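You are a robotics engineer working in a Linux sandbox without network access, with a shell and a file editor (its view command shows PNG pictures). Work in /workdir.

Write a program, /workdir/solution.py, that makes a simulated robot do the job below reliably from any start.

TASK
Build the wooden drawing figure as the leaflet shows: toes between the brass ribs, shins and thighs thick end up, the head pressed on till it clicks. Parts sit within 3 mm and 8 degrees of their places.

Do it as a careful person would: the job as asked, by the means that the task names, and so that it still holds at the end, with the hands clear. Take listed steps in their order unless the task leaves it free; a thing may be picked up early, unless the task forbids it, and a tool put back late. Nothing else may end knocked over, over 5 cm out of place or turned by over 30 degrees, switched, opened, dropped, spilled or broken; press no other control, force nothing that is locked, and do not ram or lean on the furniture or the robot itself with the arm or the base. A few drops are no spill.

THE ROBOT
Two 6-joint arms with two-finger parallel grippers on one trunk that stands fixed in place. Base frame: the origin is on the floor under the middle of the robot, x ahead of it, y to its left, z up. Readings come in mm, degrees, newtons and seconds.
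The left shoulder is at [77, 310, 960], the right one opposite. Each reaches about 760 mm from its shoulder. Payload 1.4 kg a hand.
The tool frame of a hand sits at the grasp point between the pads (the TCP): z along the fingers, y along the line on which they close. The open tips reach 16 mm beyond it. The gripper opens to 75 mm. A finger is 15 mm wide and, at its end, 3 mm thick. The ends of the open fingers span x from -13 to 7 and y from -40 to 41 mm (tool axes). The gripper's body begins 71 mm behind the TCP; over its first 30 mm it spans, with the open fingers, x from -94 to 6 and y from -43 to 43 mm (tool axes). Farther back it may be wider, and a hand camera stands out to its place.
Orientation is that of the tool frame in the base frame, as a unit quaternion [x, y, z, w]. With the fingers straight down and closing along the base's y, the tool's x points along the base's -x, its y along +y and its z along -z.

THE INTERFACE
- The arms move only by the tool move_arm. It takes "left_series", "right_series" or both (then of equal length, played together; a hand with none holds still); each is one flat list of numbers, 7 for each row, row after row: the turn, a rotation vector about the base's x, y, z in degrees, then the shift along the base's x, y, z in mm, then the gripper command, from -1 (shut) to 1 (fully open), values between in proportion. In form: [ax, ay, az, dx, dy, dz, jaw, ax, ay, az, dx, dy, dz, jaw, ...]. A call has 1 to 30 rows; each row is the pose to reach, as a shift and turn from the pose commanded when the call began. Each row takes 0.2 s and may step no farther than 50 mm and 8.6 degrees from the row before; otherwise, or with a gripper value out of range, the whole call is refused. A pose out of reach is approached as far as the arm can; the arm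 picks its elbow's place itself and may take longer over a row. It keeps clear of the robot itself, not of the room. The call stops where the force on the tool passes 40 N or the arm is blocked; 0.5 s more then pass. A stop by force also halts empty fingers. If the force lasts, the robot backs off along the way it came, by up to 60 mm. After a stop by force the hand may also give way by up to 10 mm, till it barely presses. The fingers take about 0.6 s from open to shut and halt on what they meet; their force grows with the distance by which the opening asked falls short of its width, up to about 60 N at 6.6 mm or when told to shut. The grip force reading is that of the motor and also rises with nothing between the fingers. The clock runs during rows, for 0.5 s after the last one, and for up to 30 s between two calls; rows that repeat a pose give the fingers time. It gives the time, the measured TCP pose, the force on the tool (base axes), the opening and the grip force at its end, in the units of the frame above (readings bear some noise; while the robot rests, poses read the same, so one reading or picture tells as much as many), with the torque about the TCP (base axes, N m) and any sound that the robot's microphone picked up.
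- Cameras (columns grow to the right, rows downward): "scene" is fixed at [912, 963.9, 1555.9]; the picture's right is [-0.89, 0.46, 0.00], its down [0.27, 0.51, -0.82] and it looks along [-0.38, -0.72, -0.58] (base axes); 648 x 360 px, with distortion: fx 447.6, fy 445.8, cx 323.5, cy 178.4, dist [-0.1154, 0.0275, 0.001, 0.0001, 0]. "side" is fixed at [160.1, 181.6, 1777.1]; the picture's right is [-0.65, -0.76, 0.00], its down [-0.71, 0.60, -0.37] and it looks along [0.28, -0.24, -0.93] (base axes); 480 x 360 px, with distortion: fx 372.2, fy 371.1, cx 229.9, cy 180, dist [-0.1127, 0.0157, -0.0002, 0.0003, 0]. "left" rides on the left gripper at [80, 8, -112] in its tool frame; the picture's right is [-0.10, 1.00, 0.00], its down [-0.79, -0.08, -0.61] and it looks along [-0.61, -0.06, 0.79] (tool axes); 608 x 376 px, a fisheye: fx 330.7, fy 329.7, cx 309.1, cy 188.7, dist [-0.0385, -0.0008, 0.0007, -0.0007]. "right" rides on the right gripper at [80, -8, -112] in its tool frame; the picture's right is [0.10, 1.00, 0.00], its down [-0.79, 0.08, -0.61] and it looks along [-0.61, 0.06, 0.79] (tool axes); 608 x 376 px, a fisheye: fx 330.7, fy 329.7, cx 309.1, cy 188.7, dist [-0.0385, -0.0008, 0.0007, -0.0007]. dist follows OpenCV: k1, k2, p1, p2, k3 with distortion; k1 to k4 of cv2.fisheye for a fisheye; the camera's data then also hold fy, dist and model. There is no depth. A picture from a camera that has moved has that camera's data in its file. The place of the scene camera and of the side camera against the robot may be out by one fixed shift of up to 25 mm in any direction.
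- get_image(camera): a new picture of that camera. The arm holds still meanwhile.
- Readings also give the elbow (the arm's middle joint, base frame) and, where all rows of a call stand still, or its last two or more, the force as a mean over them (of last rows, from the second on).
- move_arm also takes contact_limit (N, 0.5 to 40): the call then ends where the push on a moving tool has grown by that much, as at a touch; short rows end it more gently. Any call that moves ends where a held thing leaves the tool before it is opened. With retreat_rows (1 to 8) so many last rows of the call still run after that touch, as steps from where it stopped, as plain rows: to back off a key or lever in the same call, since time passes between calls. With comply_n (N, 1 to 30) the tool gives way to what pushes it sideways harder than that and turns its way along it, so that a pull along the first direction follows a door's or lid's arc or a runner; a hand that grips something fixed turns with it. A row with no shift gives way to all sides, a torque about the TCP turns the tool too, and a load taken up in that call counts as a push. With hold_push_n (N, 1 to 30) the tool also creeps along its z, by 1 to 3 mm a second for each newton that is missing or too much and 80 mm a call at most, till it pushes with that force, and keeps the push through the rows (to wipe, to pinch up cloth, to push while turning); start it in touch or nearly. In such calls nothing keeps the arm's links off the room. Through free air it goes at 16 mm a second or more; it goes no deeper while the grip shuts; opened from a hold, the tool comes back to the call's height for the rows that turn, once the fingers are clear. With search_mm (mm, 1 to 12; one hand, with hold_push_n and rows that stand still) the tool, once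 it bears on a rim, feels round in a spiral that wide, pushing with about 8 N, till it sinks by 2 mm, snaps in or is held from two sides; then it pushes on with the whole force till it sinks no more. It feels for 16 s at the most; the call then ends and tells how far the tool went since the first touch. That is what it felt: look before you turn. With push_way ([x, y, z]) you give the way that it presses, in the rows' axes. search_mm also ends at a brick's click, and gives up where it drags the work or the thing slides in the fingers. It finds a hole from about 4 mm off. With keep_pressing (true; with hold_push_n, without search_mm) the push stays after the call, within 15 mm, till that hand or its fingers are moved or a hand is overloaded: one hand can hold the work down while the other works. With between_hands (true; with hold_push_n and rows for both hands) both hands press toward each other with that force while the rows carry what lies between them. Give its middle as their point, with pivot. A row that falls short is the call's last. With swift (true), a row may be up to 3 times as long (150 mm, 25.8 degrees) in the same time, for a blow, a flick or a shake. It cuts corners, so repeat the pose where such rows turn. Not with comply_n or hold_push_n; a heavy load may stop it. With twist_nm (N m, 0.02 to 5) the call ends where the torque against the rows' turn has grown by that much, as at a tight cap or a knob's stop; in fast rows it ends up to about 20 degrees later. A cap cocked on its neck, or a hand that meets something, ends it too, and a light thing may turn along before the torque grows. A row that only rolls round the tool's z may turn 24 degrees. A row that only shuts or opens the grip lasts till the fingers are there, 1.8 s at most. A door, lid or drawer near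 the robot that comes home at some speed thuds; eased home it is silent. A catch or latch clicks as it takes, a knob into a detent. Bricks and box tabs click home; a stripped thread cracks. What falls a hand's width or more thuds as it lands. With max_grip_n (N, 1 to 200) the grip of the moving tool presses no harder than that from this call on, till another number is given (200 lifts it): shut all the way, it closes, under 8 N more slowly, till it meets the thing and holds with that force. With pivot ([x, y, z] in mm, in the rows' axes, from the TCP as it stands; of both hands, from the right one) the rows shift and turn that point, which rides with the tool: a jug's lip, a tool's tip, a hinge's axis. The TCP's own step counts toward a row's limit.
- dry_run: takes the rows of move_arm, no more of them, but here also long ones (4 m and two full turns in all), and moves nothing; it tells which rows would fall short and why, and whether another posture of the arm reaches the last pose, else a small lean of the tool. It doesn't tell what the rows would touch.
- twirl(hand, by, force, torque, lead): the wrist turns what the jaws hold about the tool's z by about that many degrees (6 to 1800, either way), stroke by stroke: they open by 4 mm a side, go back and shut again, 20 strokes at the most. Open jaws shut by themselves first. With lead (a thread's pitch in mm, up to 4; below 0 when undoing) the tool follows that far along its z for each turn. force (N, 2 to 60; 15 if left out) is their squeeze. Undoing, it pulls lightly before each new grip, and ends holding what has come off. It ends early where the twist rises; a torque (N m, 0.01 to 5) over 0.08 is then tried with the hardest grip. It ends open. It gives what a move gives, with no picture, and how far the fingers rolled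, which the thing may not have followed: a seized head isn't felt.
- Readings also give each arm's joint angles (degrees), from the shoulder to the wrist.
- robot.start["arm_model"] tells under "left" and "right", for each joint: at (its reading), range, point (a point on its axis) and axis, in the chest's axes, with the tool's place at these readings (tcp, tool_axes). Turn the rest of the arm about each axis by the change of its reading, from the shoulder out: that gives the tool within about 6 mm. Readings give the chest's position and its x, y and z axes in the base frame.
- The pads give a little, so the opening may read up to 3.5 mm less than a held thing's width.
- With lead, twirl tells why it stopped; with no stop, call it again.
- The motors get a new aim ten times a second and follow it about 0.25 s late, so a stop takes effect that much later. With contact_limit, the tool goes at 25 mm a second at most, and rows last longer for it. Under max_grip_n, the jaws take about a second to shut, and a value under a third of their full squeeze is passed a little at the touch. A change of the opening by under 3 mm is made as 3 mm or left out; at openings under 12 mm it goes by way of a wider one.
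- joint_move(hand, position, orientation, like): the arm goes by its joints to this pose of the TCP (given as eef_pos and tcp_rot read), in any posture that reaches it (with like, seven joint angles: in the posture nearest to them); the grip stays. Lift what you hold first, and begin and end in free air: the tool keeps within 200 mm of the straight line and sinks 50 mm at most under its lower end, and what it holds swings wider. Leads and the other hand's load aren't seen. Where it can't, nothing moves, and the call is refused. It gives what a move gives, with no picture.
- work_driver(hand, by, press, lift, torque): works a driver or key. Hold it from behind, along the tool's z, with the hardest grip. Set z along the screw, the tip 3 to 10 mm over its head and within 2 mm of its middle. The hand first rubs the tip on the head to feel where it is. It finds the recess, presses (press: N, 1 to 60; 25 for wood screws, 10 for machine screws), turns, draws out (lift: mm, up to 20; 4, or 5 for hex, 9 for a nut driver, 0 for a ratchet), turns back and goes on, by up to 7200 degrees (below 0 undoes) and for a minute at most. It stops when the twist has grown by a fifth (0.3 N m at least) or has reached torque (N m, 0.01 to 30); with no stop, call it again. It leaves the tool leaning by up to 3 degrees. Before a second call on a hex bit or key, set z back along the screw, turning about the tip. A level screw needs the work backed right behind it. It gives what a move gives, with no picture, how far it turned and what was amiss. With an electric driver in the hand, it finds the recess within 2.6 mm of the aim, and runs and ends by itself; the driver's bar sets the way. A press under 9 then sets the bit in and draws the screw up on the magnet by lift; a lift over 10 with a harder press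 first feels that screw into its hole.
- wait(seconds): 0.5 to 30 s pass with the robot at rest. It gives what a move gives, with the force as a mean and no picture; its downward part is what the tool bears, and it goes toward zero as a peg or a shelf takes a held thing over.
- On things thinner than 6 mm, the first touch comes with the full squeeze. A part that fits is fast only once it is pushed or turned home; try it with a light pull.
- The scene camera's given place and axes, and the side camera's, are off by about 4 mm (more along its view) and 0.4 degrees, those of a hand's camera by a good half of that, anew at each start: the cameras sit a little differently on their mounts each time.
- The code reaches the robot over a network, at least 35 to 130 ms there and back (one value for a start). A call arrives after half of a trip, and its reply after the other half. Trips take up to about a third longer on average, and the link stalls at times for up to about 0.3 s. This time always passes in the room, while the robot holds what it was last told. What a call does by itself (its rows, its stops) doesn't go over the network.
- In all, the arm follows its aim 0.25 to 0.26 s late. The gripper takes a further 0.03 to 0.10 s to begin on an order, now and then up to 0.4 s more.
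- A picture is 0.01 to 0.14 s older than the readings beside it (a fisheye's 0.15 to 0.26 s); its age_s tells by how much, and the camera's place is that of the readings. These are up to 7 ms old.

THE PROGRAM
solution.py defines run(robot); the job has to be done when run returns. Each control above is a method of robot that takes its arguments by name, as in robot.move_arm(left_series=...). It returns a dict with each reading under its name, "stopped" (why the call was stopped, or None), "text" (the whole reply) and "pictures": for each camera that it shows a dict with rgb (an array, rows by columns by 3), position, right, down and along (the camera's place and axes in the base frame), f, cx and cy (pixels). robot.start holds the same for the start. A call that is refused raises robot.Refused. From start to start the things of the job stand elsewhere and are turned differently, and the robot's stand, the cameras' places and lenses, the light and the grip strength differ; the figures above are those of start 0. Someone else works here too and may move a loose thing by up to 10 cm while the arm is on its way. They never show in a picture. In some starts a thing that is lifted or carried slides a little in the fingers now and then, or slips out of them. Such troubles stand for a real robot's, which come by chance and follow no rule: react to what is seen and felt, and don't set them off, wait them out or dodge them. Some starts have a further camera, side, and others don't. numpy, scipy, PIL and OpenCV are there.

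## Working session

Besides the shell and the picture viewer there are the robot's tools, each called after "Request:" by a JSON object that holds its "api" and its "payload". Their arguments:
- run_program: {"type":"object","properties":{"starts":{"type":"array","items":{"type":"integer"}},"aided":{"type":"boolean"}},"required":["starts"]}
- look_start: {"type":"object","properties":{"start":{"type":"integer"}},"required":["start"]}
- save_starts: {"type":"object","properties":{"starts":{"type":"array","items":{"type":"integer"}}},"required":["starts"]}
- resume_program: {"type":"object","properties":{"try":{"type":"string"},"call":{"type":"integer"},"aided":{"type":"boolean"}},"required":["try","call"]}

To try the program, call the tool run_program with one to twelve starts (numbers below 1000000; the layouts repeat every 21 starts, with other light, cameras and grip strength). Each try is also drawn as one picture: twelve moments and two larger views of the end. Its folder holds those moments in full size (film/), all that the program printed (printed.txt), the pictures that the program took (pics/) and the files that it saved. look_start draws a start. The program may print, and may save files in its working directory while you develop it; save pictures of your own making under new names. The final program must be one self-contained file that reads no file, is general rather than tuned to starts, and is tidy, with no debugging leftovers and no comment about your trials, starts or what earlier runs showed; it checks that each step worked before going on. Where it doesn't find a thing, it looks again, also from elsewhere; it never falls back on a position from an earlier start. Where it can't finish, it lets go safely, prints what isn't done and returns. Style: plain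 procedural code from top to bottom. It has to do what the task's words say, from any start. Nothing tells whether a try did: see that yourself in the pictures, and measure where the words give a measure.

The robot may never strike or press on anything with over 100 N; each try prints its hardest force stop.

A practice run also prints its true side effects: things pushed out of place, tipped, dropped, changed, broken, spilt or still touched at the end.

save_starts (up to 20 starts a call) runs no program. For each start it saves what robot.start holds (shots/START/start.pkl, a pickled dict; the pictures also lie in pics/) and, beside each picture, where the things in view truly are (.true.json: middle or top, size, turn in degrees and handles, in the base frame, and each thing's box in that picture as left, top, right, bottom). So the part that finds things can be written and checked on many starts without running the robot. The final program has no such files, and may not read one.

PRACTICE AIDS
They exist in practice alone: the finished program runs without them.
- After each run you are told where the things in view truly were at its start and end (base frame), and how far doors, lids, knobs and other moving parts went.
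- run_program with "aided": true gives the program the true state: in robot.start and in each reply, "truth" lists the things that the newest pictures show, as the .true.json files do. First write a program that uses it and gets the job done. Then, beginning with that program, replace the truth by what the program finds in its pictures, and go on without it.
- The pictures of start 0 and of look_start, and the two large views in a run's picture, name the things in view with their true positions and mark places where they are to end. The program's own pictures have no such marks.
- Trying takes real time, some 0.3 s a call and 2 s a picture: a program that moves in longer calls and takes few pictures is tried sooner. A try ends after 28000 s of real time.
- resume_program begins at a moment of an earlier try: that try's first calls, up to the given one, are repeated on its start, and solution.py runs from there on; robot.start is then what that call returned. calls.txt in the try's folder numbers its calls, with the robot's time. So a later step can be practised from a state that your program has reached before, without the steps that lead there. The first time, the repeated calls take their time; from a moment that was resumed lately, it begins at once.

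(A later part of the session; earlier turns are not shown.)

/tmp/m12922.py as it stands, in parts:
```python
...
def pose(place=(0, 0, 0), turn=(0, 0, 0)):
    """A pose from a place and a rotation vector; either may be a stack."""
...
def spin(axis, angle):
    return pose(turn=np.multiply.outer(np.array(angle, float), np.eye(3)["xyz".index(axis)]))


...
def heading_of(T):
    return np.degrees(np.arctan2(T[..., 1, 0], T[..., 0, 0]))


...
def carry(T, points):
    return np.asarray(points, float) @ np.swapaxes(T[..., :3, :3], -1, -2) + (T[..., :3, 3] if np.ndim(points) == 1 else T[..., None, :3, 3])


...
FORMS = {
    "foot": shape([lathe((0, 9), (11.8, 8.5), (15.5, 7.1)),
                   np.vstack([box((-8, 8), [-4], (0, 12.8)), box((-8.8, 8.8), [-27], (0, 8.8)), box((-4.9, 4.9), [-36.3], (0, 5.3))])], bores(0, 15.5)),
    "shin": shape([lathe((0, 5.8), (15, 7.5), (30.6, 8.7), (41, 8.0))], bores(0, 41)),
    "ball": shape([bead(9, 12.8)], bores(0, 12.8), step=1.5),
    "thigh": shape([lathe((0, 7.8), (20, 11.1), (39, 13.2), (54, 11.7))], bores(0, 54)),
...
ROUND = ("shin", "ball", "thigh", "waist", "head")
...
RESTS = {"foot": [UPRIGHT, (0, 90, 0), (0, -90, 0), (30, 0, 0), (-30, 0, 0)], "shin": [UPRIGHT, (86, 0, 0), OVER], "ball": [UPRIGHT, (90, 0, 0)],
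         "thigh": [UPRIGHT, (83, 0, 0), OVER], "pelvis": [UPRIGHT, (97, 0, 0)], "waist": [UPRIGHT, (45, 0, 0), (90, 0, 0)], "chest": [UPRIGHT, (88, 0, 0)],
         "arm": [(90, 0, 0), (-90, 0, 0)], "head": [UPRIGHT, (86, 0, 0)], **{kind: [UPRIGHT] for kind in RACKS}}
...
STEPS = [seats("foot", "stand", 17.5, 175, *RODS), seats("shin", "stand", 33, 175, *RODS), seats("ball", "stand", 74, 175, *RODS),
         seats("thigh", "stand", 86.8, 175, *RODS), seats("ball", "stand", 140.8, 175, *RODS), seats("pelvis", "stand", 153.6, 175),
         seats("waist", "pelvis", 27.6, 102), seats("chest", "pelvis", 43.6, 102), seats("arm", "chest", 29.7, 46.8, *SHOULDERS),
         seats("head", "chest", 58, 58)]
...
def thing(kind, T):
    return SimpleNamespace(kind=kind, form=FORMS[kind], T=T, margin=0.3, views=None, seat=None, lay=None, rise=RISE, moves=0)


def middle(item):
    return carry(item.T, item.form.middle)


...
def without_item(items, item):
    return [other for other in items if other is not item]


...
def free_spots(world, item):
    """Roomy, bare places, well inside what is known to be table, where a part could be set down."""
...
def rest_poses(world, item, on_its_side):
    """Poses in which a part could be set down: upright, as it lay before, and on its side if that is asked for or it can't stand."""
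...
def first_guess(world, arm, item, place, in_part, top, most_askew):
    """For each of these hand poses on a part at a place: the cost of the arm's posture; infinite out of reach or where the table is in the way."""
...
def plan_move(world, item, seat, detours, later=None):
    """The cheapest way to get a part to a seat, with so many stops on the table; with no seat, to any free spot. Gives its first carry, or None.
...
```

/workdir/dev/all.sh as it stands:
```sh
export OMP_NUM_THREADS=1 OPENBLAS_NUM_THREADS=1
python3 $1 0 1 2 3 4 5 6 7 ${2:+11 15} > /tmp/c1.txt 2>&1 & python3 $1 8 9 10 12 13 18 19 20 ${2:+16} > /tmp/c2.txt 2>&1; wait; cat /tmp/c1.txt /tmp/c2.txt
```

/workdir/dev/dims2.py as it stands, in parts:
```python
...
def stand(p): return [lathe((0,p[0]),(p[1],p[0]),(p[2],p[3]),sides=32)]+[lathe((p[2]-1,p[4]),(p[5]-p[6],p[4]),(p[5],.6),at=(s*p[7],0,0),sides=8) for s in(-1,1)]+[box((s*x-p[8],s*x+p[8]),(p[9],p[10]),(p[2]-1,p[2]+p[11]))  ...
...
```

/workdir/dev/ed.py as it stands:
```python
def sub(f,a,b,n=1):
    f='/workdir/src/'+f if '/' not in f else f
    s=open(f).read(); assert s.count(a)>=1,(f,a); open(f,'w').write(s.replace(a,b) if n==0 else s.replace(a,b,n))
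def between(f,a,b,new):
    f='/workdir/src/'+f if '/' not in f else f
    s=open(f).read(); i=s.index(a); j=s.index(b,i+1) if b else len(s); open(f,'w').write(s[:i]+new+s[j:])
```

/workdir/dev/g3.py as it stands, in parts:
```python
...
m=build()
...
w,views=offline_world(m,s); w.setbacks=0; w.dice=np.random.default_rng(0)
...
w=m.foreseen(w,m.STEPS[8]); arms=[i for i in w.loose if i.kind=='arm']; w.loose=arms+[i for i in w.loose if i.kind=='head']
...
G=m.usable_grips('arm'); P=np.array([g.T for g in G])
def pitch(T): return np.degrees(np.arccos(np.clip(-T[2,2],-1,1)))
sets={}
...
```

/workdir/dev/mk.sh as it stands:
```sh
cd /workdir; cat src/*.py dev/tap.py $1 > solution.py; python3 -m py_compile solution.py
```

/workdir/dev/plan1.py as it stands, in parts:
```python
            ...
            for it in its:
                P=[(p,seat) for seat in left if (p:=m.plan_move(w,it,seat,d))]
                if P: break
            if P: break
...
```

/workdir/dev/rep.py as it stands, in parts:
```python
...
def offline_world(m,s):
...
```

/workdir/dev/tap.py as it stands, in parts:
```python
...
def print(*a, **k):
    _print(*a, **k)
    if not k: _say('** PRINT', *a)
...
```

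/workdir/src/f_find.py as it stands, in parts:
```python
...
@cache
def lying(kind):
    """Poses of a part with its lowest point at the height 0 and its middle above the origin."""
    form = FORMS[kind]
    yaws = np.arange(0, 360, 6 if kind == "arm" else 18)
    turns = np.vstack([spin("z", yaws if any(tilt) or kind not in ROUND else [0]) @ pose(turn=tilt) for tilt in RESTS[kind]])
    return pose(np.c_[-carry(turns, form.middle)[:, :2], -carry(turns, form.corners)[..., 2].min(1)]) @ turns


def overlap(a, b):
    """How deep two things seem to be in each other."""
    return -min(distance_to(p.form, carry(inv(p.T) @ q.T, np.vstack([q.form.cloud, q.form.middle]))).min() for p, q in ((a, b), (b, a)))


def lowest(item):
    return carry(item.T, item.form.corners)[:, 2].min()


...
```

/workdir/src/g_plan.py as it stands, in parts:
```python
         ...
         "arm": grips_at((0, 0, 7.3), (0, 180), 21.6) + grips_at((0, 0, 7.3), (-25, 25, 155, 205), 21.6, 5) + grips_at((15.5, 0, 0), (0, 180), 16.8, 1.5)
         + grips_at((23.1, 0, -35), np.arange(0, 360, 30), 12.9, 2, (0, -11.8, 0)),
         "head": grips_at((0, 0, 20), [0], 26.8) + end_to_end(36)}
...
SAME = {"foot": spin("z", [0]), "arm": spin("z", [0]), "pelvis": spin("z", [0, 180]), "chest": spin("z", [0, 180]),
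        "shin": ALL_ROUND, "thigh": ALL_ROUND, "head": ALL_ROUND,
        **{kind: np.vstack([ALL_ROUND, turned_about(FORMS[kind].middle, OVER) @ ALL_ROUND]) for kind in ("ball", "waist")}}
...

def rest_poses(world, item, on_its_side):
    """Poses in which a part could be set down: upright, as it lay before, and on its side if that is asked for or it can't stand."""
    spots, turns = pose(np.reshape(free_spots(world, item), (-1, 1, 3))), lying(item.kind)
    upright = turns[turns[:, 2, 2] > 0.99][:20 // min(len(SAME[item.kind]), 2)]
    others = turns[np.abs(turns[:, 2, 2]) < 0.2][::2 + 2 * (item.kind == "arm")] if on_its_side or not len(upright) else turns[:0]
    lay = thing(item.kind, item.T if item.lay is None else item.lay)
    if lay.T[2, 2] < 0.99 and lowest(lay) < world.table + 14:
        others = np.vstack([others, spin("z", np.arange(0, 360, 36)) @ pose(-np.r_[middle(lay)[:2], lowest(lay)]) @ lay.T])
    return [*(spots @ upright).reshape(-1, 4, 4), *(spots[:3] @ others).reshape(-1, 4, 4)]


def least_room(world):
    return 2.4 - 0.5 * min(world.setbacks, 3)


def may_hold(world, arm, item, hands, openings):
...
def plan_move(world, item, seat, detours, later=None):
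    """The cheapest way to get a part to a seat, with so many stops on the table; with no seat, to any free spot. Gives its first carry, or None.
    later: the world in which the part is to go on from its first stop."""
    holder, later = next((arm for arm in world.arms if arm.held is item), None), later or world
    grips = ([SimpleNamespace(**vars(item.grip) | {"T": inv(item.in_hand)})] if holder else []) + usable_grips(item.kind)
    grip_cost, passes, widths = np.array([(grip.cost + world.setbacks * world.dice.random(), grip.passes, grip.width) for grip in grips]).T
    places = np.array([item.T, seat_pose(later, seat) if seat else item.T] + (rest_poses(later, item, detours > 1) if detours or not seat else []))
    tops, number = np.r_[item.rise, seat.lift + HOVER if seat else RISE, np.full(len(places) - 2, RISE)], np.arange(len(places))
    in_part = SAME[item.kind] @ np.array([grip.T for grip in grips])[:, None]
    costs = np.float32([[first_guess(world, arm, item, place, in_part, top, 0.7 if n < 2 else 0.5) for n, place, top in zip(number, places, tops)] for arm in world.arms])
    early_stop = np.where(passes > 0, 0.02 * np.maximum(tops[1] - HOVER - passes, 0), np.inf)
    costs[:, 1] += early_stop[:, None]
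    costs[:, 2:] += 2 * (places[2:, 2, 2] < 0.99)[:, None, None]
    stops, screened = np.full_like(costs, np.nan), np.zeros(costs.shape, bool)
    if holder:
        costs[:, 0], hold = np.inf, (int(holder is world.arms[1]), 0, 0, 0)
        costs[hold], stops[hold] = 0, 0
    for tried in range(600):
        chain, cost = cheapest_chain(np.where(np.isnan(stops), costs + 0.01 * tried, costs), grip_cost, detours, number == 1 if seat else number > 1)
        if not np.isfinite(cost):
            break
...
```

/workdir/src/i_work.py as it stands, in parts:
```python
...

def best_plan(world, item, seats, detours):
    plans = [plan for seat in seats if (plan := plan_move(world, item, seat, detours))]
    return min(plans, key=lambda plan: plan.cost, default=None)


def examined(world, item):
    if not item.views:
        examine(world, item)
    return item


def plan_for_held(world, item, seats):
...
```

```bash
cd /workdir; cat >> dev/g3.py <<'EOF'
w.vacated=[m.middle(i) for i in offline_world(m,s)[0].loose]
for it in arms:
    R=m.rest_poses(w,it,False); print('rests',len(R),len(m.free_spots(w,it)))
    for d in (1,2):
        t=time.time(); p=m.plan_move(w,it,m.STEPS[8][0],d); print(d,p and (p.arm.name,p.grip.width,p.cost,p.end[:3,3]),time.time()-t)
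    p=m.plan_move(w,it,None,0); print('any',p and (p.arm.name,p.grip.width,p.cost,p.end[:3,3]))
    for T in R[:40:3]:
        out=[]
        for arm in w.arms:
            c=m.first_guess(w,arm,it,T,P[:,None],40,0.5)[:,0]; F=set(np.flatnonzero(np.isfinite(c)))
            out+=[len(F),len(F&sets['seat0',arm.name]),len(F&sets['rack0',arm.name]),len(F&sets['rack1',arm.name])]
        print(T[:3,3].round(),T[2,:3].round(1),out)
    break
EOF
python3 dev/g3.py 12 | tail -22
```

```text
rack1 [ 619. -289.  846.] left 0 0 Counter()
rack1 [ 619. -289.  846.] right 57 11 Counter({(12.9, 3): 6, (12.9, 2): 5})
left [[0, 0], [0, 0]]
right [[0, 0], [8, 0]]
rests 90 8
1 None 0.10559940338134766
2 None 0.10735011100769043
any None
[ 382. -226.  730.] [0. 1. 0.] [6, 0, 0, 0, 34, 7, 0, 0]
[ 416. -224.  730.] [0. 1. 0.] [8, 0, 0, 0, 25, 7, 0, 0]
[ 425. -192.  730.] [0. 1. 0.] [0, 0, 0, 0, 25, 7, 0, 0]
[ 397. -173.  730.] [0. 1. 0.] [6, 0, 0, 0, 42, 7, 0, 0]
[ 370. -194.  730.] [0. 1. 0.] [0, 0, 0, 0, 25, 0, 0, 0]
[ 382. -178.  730.] [ 0. -1.  0.] [6, 0, 0, 0, 46, 0, 0, 0]
[ 370. -210.  730.] [ 0. -1.  0.] [4, 0, 0, 0, 25, 0, 0, 0]
[ 397. -231.  730.] [ 0. -1.  0.] [2, 0, 0, 0, 25, 0, 0, 0]
[ 425. -212.  730.] [ 0. -1.  0.] [8, 0, 0, 0, 32, 0, 0, 0]
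[ 416. -180.  730.] [ 0. -1.  0.] [0, 0, 0, 0, 25, 0, 0, 0]
[478. 122. 739.] [0. 1. 0.] [48, 5, 0, 0, 4, 0, 0, 0]
[512. 124. 739.] [0. 1. 0.] [22, 4, 0, 0, 0, 0, 0, 0]
[521. 156. 739.] [0. 1. 0.] [32, 5, 0, 0, 8, 0, 0, 0]
[493. 175. 739.] [0. 1. 0.] [22, 0, 0, 0, 0, 0, 0, 0]
```

```bash
cd /workdir; cat >> dev/g3.py <<'EOF'
def desc(k):
    T=G[k].T; return (round(np.degrees(np.arctan2(T[1,1],T[0,1]))),round(pitch(T)),G[k].at[2],round(T[1,2],1))
print(m.heading_of(arms[0].T),sorted(desc(k) for k in sets['rack0','right']))
for T in R[[0,3,15,18]]:
    c=m.first_guess(w,w.arms[1],it,T,P[:,None],40,0.5)[:,0]; print(sorted(desc(k) for k in np.flatnonzero(np.isfinite(c)) if G[k].width<13))
EOF
python3 dev/g3.py 12 | tail -5
```

```text
[478. 122. 739.] [0. 1. 0.] [48, 5, 0, 0, 4, 0, 0, 0]
[512. 124. 739.] [0. 1. 0.] [22, 4, 0, 0, 0, 0, 0, 0]
[521. 156. 739.] [0. 1. 0.] [32, 5, 0, 0, 8, 0, 0, 0]
[493. 175. 739.] [0. 1. 0.] [22, 0, 0, 0, 0, 0, 0, 0]
-90.74955417209019 [(-149, 72, 10, np.float64(0.8)), (-149, 72, 12.5, np.float64(0.8)), (-149, 78, 10, np.float64(0.9)), (-149, 78, 12.5, np.float64(0.9)), (-119, 68, 12.5, np.float64(0.5)), (-119, 74, 10, np.float64(0.5)), (-119, 74, 12.5, np.float64(0.5)), (-119, 80, 12.5, np.float64(0.5)), (61, 26, 10, np.float64(0.3)), (61, 26, 12.5, np.float64(0.3)), (61, 32, 10, np.float64(0.3)), (61, 32, 12.5, np.float64(0.3)), (61, 38, 10, np.float64(0.4)), (61, 38, 12.5, np.float64(0.4)), (61, 44, 10, np.float64(0.4)), (61, 44, 12.5, np.float64(0.4)), (61, 50, 10, np.float64(0.4)), (61, 50, 12.5, np.float64(0.4)), (61, 56, 10, np.float64(0.5)), (61, 56, 12.5, np.float64(0.5)), (61, 62, 10, np.float64(0.5)), (61, 62, 12.5, np.float64(0.5)), (61, 68, 10, np.float64(0.5)), (61, 68, 12.5, np.float64(0.5))]Traceback (most recent call last):
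  File "/workdir/dev/g3.py", line 36, in <module>
    for T in R[[0,3,15,18]]:
             ~^^^^^^^^^^^^^
TypeError: list indices must be integers or slices, not list
```

```bash
cd /workdir; python3 - <<'EOF'
import sys; sys.path.insert(0,'dev')
from ed import *
between('f_find.py','@cache\ndef lying','def overlap','''def on_floor(form, turns):
    """Poses of a shape, turned in these ways, with its lowest point at the height 0 and its middle above the origin."""
    return pose(np.c_[-carry(turns, form.middle)[:, :2], -carry(turns, form.corners)[..., 2].min(1)]) @ turns


@cache
def lying(kind):
    yaws = np.arange(0, 360, 6 if kind == "arm" else 18)
    return on_floor(FORMS[kind], np.vstack([spin("z", yaws if any(tilt) or kind not in ROUND else [0]) @ pose(turn=tilt) for tilt in RESTS[kind]]))


''')
between('g_plan.py','def rest_poses','def least_room','''def rest_poses(world, item, on_its_side):
    """Poses in which a part could be set down: upright, as it lay before, and on its side if that is asked for or it can't stand."""
    spots, turns = pose(np.reshape(free_spots(world, item), (-1, 1, 3))), lying(item.kind)
    upright, others = turns[turns[:, 2, 2] > 0.99][:20 // min(len(SAME[item.kind]), 2)], turns[np.abs(turns[:, 2, 2]) < 0.2]
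    if item.kind == "arm":
        others = np.vstack([others[::4] @ spin("z", roll) for roll in (0, -50, 50)])
    else:
        others = others[::2] if on_its_side else others[:0]
    lay = thing(item.kind, item.T if item.lay is None else item.lay)
    if lay.T[2, 2] < 0.99 and lowest(lay) < world.table + 14:
        others = np.vstack([others, spin("z", np.arange(0, 360, 36)) @ lay.T])
    return [*(spots @ upright).reshape(-1, 4, 4), *(spots[:3] @ on_floor(item.form, others)).reshape(-1, 4, 4)]


''')
sub('g_plan.py','np.arange(0, 360, 30), 12.9','np.arange(0, 360, 15), 12.9')
EOF
sed -i 's/R\[\[0,3,15,18\]\]/R[:0]/' dev/g3.py; python3 dev/g3.py 12 | cut -c1-200 | head -17
```

```text
[467.34 -33.09 720.49] 84.2936283948607 [ 619.17 -309.45  729.54]
seat0 [471.   7. 947.] left 244 207 Counter({(12.9, 2): 61, (12.9, 3): 39, (21.6, 0): 36, (16.8, 1): 32, (16.8, 2): 19, (21.6, 1): 18, (21.6, 6): 2})
seat0 [471.   7. 947.] right 160 78 Counter({(12.9, 2): 34, (12.9, 3): 22, (21.6, 0): 12, (21.6, 1): 7, (21.6, 6): 3})
seat1 [463. -74. 947.] left 154 63 Counter({(12.9, 2): 31, (12.9, 3): 18, (21.6, 0): 8, (21.6, 1): 4, (21.6, 6): 2})
seat1 [463. -74. 947.] right 283 230 Counter({(12.9, 2): 69, (12.9, 3): 43, (21.6, 0): 40, (16.8, 1): 35, (16.8, 2): 21, (21.6, 1): 19, (21.6, 6): 3})
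rack0 [ 618. -329.  847.] left 0 0 Counter()
rack0 [ 618. -329.  847.] right 65 31 Counter({(12.9, 3): 16, (12.9, 2): 15})
rack1 [ 619. -289.  846.] left 0 0 Counter()
rack1 [ 619. -289.  846.] right 68 17 Counter({(12.9, 3): 9, (12.9, 2): 8})
left [[0, 0], [0, 0]]
right [[0, 2], [15, 0]]
rests 270 8
1 None 0.4574289321899414
2 None 0.46308088302612305
any ('right', 12.9, np.float64(6.301726865768432), array([ 401.64, -210.69,  757.63]))
[ 382. -226.  730.] [0. 1. 0.] [11, 0, 0, 0, 78, 19, 0, 1]
[ 416. -224.  730.] [0. 1. 0.] [16, 0, 0, 0, 54, 14, 0, 1]
```

```bash
cd /workdir; python3 - <<'EOF'
s=open('dev/g3.py').read()
s=s[:s.index('    for T in R[:40:3]')]+'''    n=0
    for k,T in enumerate(R):
        out=[]
        for arm in w.arms:
            c=m.first_guess(w,arm,it,T,P[:,None],40,0.5)[:,0]; F=set(np.flatnonzero(np.isfinite(c)))
            out+=[len(F),len(F&sets['seat0',arm.name]),len(F&sets['rack0',arm.name]),len(F&sets['rack1',arm.name])]
        if out[6] and (n:=n+1)<12: print(k,T[:3,3].round(),T[2,:3].round(1),out)
    break
'''
open('dev/g3.py','w').write(s)
EOF
python3 dev/g3.py 12 | cut -c1-200 | tail -16
```

```text
right [[0, 2], [15, 0]]
rests 270 8
1 None 0.41453123092651367
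2 None 0.42112183570861816
any ('right', 12.9, np.float64(6.301726865768432), array([ 401.64, -210.69,  757.63]))
15 [ 382. -178.  730.] [ 0. -1.  0.] [12, 0, 0, 0, 103, 0, 1, 0]
16 [ 374. -187.  730.] [ 0. -1.  0.] [12, 0, 0, 0, 84, 0, 1, 0]
22 [ 408. -229.  730.] [ 0. -1.  0.] [16, 0, 0, 0, 91, 0, 1, 0]
23 [ 418. -222.  730.] [ 0. -1.  0.] [17, 0, 0, 0, 99, 0, 1, 0]
24 [ 425. -212.  730.] [ 0. -1.  0.] [16, 0, 0, 0, 72, 0, 1, 0]
25 [ 427. -200.  730.] [ 0. -1.  0.] [12, 0, 0, 0, 54, 0, 1, 0]
26 [ 423. -189.  730.] [ 0. -1.  0.] [8, 0, 0, 0, 54, 0, 1, 0]
27 [ 416. -180.  730.] [ 0. -1.  0.] [0, 0, 0, 0, 54, 0, 1, 0]
28 [ 405. -174.  730.] [ 0. -1.  0.] [5, 0, 0, 0, 54, 0, 1, 0]
29 [ 393. -174.  730.] [ 0. -1.  0.] [9, 0, 0, 0, 83, 0, 1, 0]
45 [ 388. -178.  730.] [ 0.8 -0.6  0. ] [44, 0, 0, 0, 260, 0, 23, 0]
```

```bash
cd /workdir; python3 - <<'EOF'
import sys; sys.path.insert(0,'dev')
from ed import *
sub('g_plan.py','''for roll in (0, -50, 50)])''','''for roll in ((0, -50, 50) if on_its_side else [0])])''')
sub('g_plan.py','rest_poses(later, item, detours > 1)','rest_poses(later, item, detours != 1)')
sub('g_plan.py','costs[:, 2:] += 2 * (places','costs[:, 2:] += 4 * (places')
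between('i_work.py','def best_plan','def examined','''def best_plan(world, item, seats, detours):
    """The cheapest plan to one of the seats, counting what the other seat will cost the part's twin."""
    twins, choices = [other for other in without_item(world.loose, item) if other.kind == item.kind not in ROUND], []
    for seat in seats:
        if plan := plan_move(world, item, seat, detours):
            rest = [plan_move(world, twin, other, 0) for twin in twins for other in without_item(seats, seat)]
            choices.append((plan.cost + sum(then.cost if then else 20 for then in rest), plan))
    return min(choices, key=lambda choice: choice[0])[1] if choices else None


''')
s=open('dev/plan1.py').read()
s=s.replace('''                P=[(p,seat) for seat in left if (p:=m.plan_move(w,it,seat,d))]
''','''                p=m.best_plan(w,it,left,d); P=[(p,p.seat or left[0])] if p else []
''')
open('dev/plan1.py','w').write(s)
EOF
time sh dev/all.sh dev/plan1.py
```

```text
0  foot:r -12 f112 c7 w18 | foot:r 37>12 f108 c8 w18 | arm:r 38 w22 t9 | arm:r 28 w22 | 24s
1  foot:l 32>54 f92 c13 w45 | foot+:l 30 c4 w18 | ball+:l 41 c16 | AHEAD waist+:r -8 c17 | arm:r 44 w22 | arm:r 40 w22 | head:r 27>-78 c5 | 15s
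2  foot:r 48 f92 c5 w18 | foot+:l 42 c5 w18 | arm:r 34 w22 | arm:r 44 w22 | 9s
3  foot:l 48 f108 c13 w17 | foot+:l 0 c5 w18 | arm:r 44 w22 | arm:r 46 w22 | 13s
4  foot:r 12 f108 c5 w18 | foot:r -22>-6 f108 c10 w18 | arm:r 34 w22 | arm:r 44 w22 | 12s
5  foot:r 48 f84 c4 w18 | foot:r 48 f84 c4 w18 | chest:r 60 c5 w12 | arm:r -29 c5 w13 | arm:r 74 c6 w13 | 8s
6  foot:r 48 f84 c4 w18 | foot+:l 0 c5 w18 | chest:r 24 c5 w12 | arm:r -35 c4 w13 | arm:r 75 c6 w13 | 11s
7  foot+:l 6 c6 w18 | foot+:l 30 c7 w18 | arm:r 74 c6 w13 | arm:r 75 c6 w13 | 10s
8  foot:r -30 f8 c5 w18 | foot+:l 22>6 c5 w18 | AHEAD chest+:r 3 c18 w58 | chest:l -7>84 c5 w12 | arm:r 70 c4 w13 t8 | arm:r 21 c9 w22 | 25s
9  foot:l 48 f36 c10 w17 | foot+:l 24 c4 w18 | chest:r 60 c5 w12 | arm:r -35 c5 w13 | arm:r 73 c6 w13 | 11s
10  foot:l 48 f92 c5 w18 | foot:l 48 f108 c11 w17 | AHEAD head+:r 7 c10 | arm:r 75 c6 w13 | arm:r 74 c6 w13 | 9s
12  foot:l 48 f92 c5 w18 | foot:l 48 f92 c5 w18 | pelvis+:r 43>-54 c3 w5 | arm:r 77 c5 w13 | arm:r 76 c7 w13 | 9s
13  foot:l 36 f96 c5 w18 | foot+:l 0 c5 w18 | AHEAD head+:l 42>-42 c5 | chest:r 66 c5 w12 | arm:r 70 w22 | arm:l 70 c4 w13 | 13s
18  foot:l 48 f96 c5 w18 | foot:l 48 f92 c5 w18 | AHEAD waist+:r -12 c4 | chest:l 66 c5 w12 | arm:l 74 c5 w13 | arm:r 76 w22 | head:l 27>-72 c5 | 11s
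19  foot:l -12 f112 c6 w18 | foot+:l 0 c5 w18 | ball:FAIL | pelvis+:l 60 w5 | arm:r 74 c6 w13 | arm:r 74 c6 w13 | head:l 55>-30 c5 | 11s
20  foot:l 49>60 f4 c3 w18 | foot:FAIL | chest:r 60 c5 w12 | arm:l 71 c4 w13 | arm:r -34 c4 w13 | head:r 24>-66 c5 | 10s
real	1m47.671s
user	3m29.154s
sys	0m0.764s
```

```bash
cd /workdir; rm -rf runs/0[01]* runs/02[0-7]* 2>/dev/null; sh dev/mk.sh
```

```text
(no output)
```

Request:
{"api": "run_program", "payload": {"starts": [1,3,4,6,17]}}

```text
start 1: the program ran to its end; ended at 1713 s after 791 calls; force stops 0; side effects: none; picture: runs/034_start1/film.png
truly, at the start (base frame, mm): figure stand middle [495.0, 15.0, 817.0], turned -167.0 degrees; wooden foot middle [549.0, 304.0, 743.0], turned 155.0 degrees; wooden foot middle [480.0, 445.0, 738.0], turned 67.0 degrees; wooden shin middle [373.0, 252.0, 759.0], turned -145.0 degrees; wooden shin middle [430.0, 352.0, 759.0], turned -90.0 degrees; small joint ball middle [336.0, 108.0, 736.0], turned 77.0 degrees; small joint ball middle [554.0, 239.0, 739.0], turned 85.0 degrees; wooden thigh middle [500.0, 232.0, 766.0], turned -90.0 degrees; wooden thigh middle [360.0, 292.0, 766.0], turned -90.0 degrees; small joint ball middle [354.0, 32.0, 736.0], turned 119.0 degrees; small joint ball middle [291.0, 216.0, 736.0], turned 42.0 degrees; wooden pelvis middle [367.0, -442.0, 781.0], turned 148.0 degrees; large waist ball middle [551.0, -305.0, 742.0], turned -100.0 degrees; wooden chest middle [289.0, -323.0, 759.0], turned -119.0 degrees; wooden arm middle [490.0, -283.0, 811.0], turned -90.0 degrees; wooden arm middle [490.0, -228.0, 811.0], turned 90.0 degrees
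truly, at the end (base frame, mm): figure stand middle [494.0, 15.0, 817.0], turned -167.0 degrees; wooden foot middle [473.0, 24.0, 756.0], turned -166.0 degrees; wooden foot middle [508.0, 32.0, 756.0], turned -167.0 degrees; wooden shin middle [512.0, 19.0, 784.0], turned 83.0 degrees; wooden shin middle [477.0, 11.0, 785.0], turned -85.0 degrees; small joint ball middle [477.0, 10.0, 878.0], turned 148.0 degrees; small joint ball middle [511.0, 19.0, 878.0], turned 156.0 degrees; wooden thigh middle [512.0, 19.0, 845.0], turned -31.0 degrees; wooden thigh middle [477.0, 10.0, 845.0], turned 179.0 degrees; small joint ball middle [476.0, 11.0, 812.0], turned 157.0 degrees; small joint ball middle [512.0, 19.0, 811.0], turned -14.0 degrees; wooden pelvis middle [367.0, -442.0, 781.0], turned 148.0 degrees; large waist ball middle [568.0, -291.0, 738.0], turned -82.0 degrees; wooden chest middle [289.0, -323.0, 759.0], turned -119.0 degrees; wooden arm middle [490.0, -283.0, 811.0], turned -90.0 degrees; wooden arm middle [490.0, -228.0, 811.0], turned 90.0 degrees
Setback: the waist isn't where it was
Setback: the right arm was stopped
Setback: it found no way there; nothing moved
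Setback: it found no way there; nothing moved
Setback: it found no way there; nothing moved
Setback: it found no way there; nothing moved
Setback: it found no way there; nothing moved
Setback: it found no way there; nothing moved
Setback: it found no way there; nothing moved
The hands aren't clear: it found no way there; nothing moved
Not done: pelvis, waist, chest, arm, arm, head not in place.

start 3: the program ran to its end; ended at 877 s after 452 calls; force stops 0; side effects: none; picture: runs/034_start3/film.png
truly, at the start (base frame, mm): figure stand middle [486.0, -14.0, 817.0], turned -21.0 degrees; wooden foot middle [422.0, 196.0, 747.0], turned 28.0 degrees; wooden foot middle [495.0, 381.0, 738.0], turned -157.0 degrees; wooden shin middle [360.0, 185.0, 759.0], turned -90.0 degrees; wooden shin middle [430.0, 305.0, 759.0], turned -90.0 degrees; small joint ball middle [295.0, -51.0, 736.0], turned 19.0 degrees; small joint ball middle [312.0, 27.0, 736.0], turned 39.0 degrees; wooden thigh middle [500.0, 185.0, 766.0], turned -90.0 degrees; wooden thigh middle [346.0, 260.0, 766.0], turned 41.0 degrees; small joint ball middle [572.0, 130.0, 736.0], turned 111.0 degrees; small joint ball middle [280.0, 192.0, 736.0], turned -16.0 degrees; wooden pelvis middle [381.0, -256.0, 790.0], turned 10.0 degrees; large waist ball middle [414.0, -355.0, 747.0], turned -140.0 degrees; wooden chest middle [336.0, -324.0, 768.0], turned -33.0 degrees; wooden arm middle [485.0, -355.0, 811.0], turned -103.0 degrees; wooden arm middle [497.0, -302.0, 811.0], turned 77.0 degrees
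truly, at the end (base frame, mm): figure stand middle [486.0, -14.0, 817.0], turned -21.0 degrees; wooden foot middle [498.0, -33.0, 758.0], turned -23.0 degrees; wooden foot middle [495.0, 381.0, 738.0], turned -157.0 degrees; wooden shin middle [360.0, 185.0, 759.0], turned -90.0 degrees; wooden shin middle [430.0, 305.0, 759.0], turned -90.0 degrees; small joint ball middle [295.0, -51.0, 736.0], turned 19.0 degrees; small joint ball middle [312.0, 27.0, 736.0], turned 39.0 degrees; wooden thigh middle [500.0, 185.0, 766.0], turned -90.0 degrees; wooden thigh middle [346.0, 260.0, 766.0], turned 41.0 degrees; small joint ball middle [572.0, 130.0, 736.0], turned 111.0 degrees; small joint ball middle [280.0, 192.0, 736.0], turned -16.0 degrees; wooden pelvis middle [381.0, -256.0, 790.0], turned 10.0 degrees; large waist ball middle [414.0, -355.0, 747.0], turned -140.0 degrees; wooden chest middle [336.0, -324.0, 768.0], turned -33.0 degrees; wooden arm middle [485.0, -355.0, 811.0], turned -103.0 degrees; wooden arm middle [497.0, -302.0, 811.0], turned 77.0 degrees
Setback: the foot has moved
Setback: the foot isn't where it was
Setback: the foot doesn't sit right
Setback: no grip gets a foot to its place
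Setback: no grip gets a foot to its place
Setback: no grip gets a foot to its place
Setback: no grip gets a foot to its place
Setback: no grip gets a foot to its place
Setback: no grip gets a foot to its place
Not done: foot, foot, shin, shin, ball, ball, thigh, thigh, ball, ball, pelvis, waist, chest, arm, arm, head not in place.

start 4: the program ran to its end; ended at 3309 s after 1450 calls; force stops 0; side effects: none; picture: runs/034_start4/film.png
truly, at the start (base frame, mm): figure stand middle [465.0, -86.0, 817.0], turned -116.0 degrees; wooden foot middle [282.0, -224.0, 738.0], turned -43.0 degrees; wooden foot middle [452.0, 33.0, 742.0], turned 91.0 degrees; wooden shin middle [361.0, 144.0, 759.0], turned -93.0 degrees; wooden shin middle [447.0, 243.0, 759.0], turned 11.0 degrees; small joint ball middle [469.0, 86.0, 745.0], turned 8.0 degrees; small joint ball middle [415.0, 318.0, 739.0], turned 137.0 degrees; wooden thigh middle [500.0, 136.0, 766.0], turned -93.0 degrees; wooden thigh middle [364.0, 204.0, 766.0], turned -93.0 degrees; small joint ball middle [341.0, -66.0, 736.0], turned 70.0 degrees; small joint ball middle [327.0, 135.0, 745.0], turned -85.0 degrees; wooden pelvis middle [279.0, -370.0, 781.0], turned -172.0 degrees; large waist ball middle [294.0, -152.0, 738.0], turned -124.0 degrees; wooden chest middle [362.0, -382.0, 768.0], turned 118.0 degrees; wooden arm middle [490.0, -382.0, 811.0], turned -90.0 degrees; wooden arm middle [490.0, -328.0, 811.0], turned 90.0 degrees
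truly, at the end (base frame, mm): figure stand middle [465.0, -86.0, 817.0], turned -116.0 degrees; wooden foot middle [445.0, -97.0, 756.0], turned -116.0 degrees; wooden foot middle [461.0, -64.0, 756.0], turned -116.0 degrees; wooden shin middle [457.0, -102.0, 784.0], turned -147.0 degrees; wooden shin middle [474.0, -70.0, 784.0], turned 14.0 degrees; small joint ball middle [457.0, -102.0, 811.0], turned 3.0 degrees; small joint ball middle [457.0, -102.0, 878.0], turned 104.0 degrees; wooden thigh middle [474.0, -70.0, 845.0], turned -150.0 degrees; wooden thigh middle [457.0, -102.0, 845.0], turned -87.0 degrees; small joint ball middle [473.0, -70.0, 811.0], turned 133.0 degrees; small joint ball middle [474.0, -69.0, 878.0], turned -91.0 degrees; wooden pelvis middle [466.0, -86.0, 935.0], turned -117.0 degrees; large waist ball middle [466.0, -86.0, 920.0], turned -157.0 degrees; wooden chest middle [466.0, -86.0, 957.0], turned -126.0 degrees; wooden arm middle [495.0, -47.0, 916.0], turned 53.0 degrees; wooden arm middle [437.0, -125.0, 916.0], turned -126.0 degrees
Setback: no grip gets a foot to its place
Setback: the right arm finds no free way
Setback: the arm doesn't sit right
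Setback: the arm binds in this grip
Setback: the arm binds in this grip
Setback: the arm has moved
Setback: the arm has moved
Setback: the arm has moved
Setback: the arm has moved
Setback: the arm has moved
Setback: the arm binds in this grip
Not done: arm not in place.

start 6: the program ran to its end; ended at 2636 s after 1130 calls; force stops 0; side effects: none; picture: runs/034_start6/film.png
truly, at the start (base frame, mm): figure stand middle [477.0, -118.0, 817.0], turned -63.0 degrees; wooden foot middle [337.0, -35.0, 738.0], turned -122.0 degrees; wooden foot middle [346.0, 205.0, 738.0], turned 97.0 degrees; wooden shin middle [410.0, 85.0, 759.0], turned -90.0 degrees; wooden shin middle [480.0, 205.0, 759.0], turned -90.0 degrees; small joint ball middle [433.0, 224.0, 745.0], turned -169.0 degrees; small joint ball middle [480.0, 286.0, 736.0], turned -27.0 degrees; wooden thigh middle [550.0, 85.0, 766.0], turned -90.0 degrees; wooden thigh middle [429.0, 136.0, 766.0], turned 31.0 degrees; small joint ball middle [538.0, 149.0, 745.0], turned -113.0 degrees; small joint ball middle [586.0, 276.0, 736.0], turned -118.0 degrees; wooden pelvis middle [335.0, -184.0, 781.0], turned -76.0 degrees; large waist ball middle [483.0, -406.0, 747.0], turned 129.0 degrees; wooden chest middle [337.0, -382.0, 759.0], turned 116.0 degrees; wooden arm middle [552.0, -485.0, 811.0], turned -98.0 degrees; wooden arm middle [559.0, -431.0, 811.0], turned 82.0 degrees
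truly, at the end (base frame, mm): figure stand middle [476.0, -118.0, 817.0], turned -62.0 degrees; wooden foot middle [456.0, -108.0, 756.0], turned -62.0 degrees; wooden foot middle [473.0, -141.0, 756.0], turned -62.0 degrees; wooden shin middle [468.0, -102.0, 784.0], turned -166.0 degrees; wooden shin middle [485.0, -134.0, 784.0], turned -92.0 degrees; small joint ball middle [485.0, -134.0, 811.0], turned 160.0 degrees; small joint ball middle [468.0, -102.0, 878.0], turned -29.0 degrees; wooden thigh middle [484.0, -134.0, 845.0], turned -38.0 degrees; wooden thigh middle [468.0, -102.0, 845.0], turned -25.0 degrees; small joint ball middle [467.0, -102.0, 811.0], turned -135.0 degrees; small joint ball middle [484.0, -134.0, 878.0], turned 178.0 degrees; wooden pelvis middle [476.0, -118.0, 935.0], turned -62.0 degrees; large waist ball middle [476.0, -117.0, 920.0], turned 169.0 degrees; wooden chest middle [476.0, -118.0, 957.0], turned 120.0 degrees; wooden arm middle [500.0, -159.0, 916.0], turned -60.0 degrees; wooden arm middle [451.0, -76.0, 916.0], turned 120.0 degrees
Setback: the left camera can't get a view of the arm
Setback: the left camera can't get a view of the arm
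The figure is built.

start 17: the program ran to its end; ended at 2816 s after 1223 calls; force stops 0; side effects: none; picture: runs/034_start17/film.png
truly, at the start (base frame, mm): figure stand middle [462.0, 15.0, 817.0], turned 109.0 degrees; wooden foot middle [330.0, -94.0, 738.0], turned -95.0 degrees; wooden foot middle [551.0, 442.0, 738.0], turned -110.0 degrees; wooden shin middle [420.0, 234.0, 759.0], turned -92.0 degrees; wooden shin middle [498.0, 326.0, 759.0], turned 167.0 degrees; small joint ball middle [537.0, 155.0, 745.0], turned -4.0 degrees; small joint ball middle [598.0, 291.0, 745.0], turned -138.0 degrees; wooden thigh middle [553.0, 243.0, 766.0], turned -124.0 degrees; wooden thigh middle [422.0, 294.0, 766.0], turned -92.0 degrees; small joint ball middle [314.0, 166.0, 736.0], turned 163.0 degrees; small joint ball middle [468.0, 436.0, 736.0], turned -100.0 degrees; wooden pelvis middle [428.0, -432.0, 781.0], turned -180.0 degrees; large waist ball middle [343.0, 72.0, 738.0], turned -79.0 degrees; wooden chest middle [390.0, -328.0, 768.0], turned -89.0 degrees; wooden arm middle [545.0, -283.0, 811.0], turned -92.0 degrees; wooden arm middle [547.0, -228.0, 811.0], turned 88.0 degrees
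truly, at the end (base frame, mm): figure stand middle [462.0, 15.0, 817.0], turned 109.0 degrees; wooden foot middle [481.0, 3.0, 756.0], turned 111.0 degrees; wooden foot middle [469.0, 36.0, 756.0], turned 108.0 degrees; wooden shin middle [456.0, 32.0, 784.0], turned 173.0 degrees; wooden shin middle [467.0, -2.0, 784.0], turned -135.0 degrees; small joint ball middle [455.0, 33.0, 811.0], turned 10.0 degrees; small joint ball middle [468.0, -3.0, 878.0], turned -115.0 degrees; wooden thigh middle [468.0, -3.0, 845.0], turned 152.0 degrees; wooden thigh middle [456.0, 32.0, 845.0], turned -77.0 degrees; small joint ball middle [468.0, -1.0, 811.0], turned 170.0 degrees; small joint ball middle [456.0, 33.0, 878.0], turned -138.0 degrees; wooden pelvis middle [461.0, 15.0, 935.0], turned -71.0 degrees; large waist ball middle [462.0, 14.0, 920.0], turned -90.0 degrees; wooden chest middle [461.0, 15.0, 957.0], turned -82.0 degrees; wooden arm middle [467.0, -33.0, 916.0], turned -82.0 degrees; wooden arm middle [454.0, 63.0, 916.0], turned 98.0 degrees
Setback: no grip gets a ball to its place
Setback: the ball isn't seen in the hand
Setback: the ball isn't seen in the hand
Setback: no grip gets a ball to its place
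The figure is built.
```

```bash
cd /workdir; ls; wc -l src/*.py; ls runs | tail; cat dev/tr.sh; cat dev/mk.sh
```

```text
__pycache__
cases
dev
pics
runs
shots
solution.py
src
start0
tab.py
tab2.py
trace.txt
  245 src/a_geom.py
  161 src/b_arm.py
  168 src/c_survey.py
  103 src/d_parts.py
  152 src/e_fit.py
  194 src/f_find.py
  283 src/g_plan.py
  167 src/h_look.py
  343 src/i_work.py
 1816 total
032_start7
033_start15
033_start36
033_start5
034_start1
034_start17
034_start3
034_start4
034_start6
tmp
# tr.sh run first last [g] : compact trace; g shows the glides
f=$(ls -d /workdir/runs/$1)/trace.txt
grep -v '^ *\(File\|try:\|~\|\^\)' $f | awk -v a=${2:-0} -v b=${3:-99999} '{n=$1+0; if ($1 ~ /^[0-9]+$/) k=n; if (k>=a && k<=b) print}' | sed -e 's/np.float64//; s/array//g; s/  */ /g; s/\[ /[/g; s/ *\]/]/g' | cut -c1-165 | awk -v g=$4 '/glide to z/{sub(/^ */,""); if(g)s=s" | "int($5)" "$7" "$8" "$9; next} {if(s)print "    "s; s=""; print} END{if(s)print s}'
cd /workdir; cat src/*.py dev/tap.py $1 > solution.py; python3 -m py_compile solution.py
```

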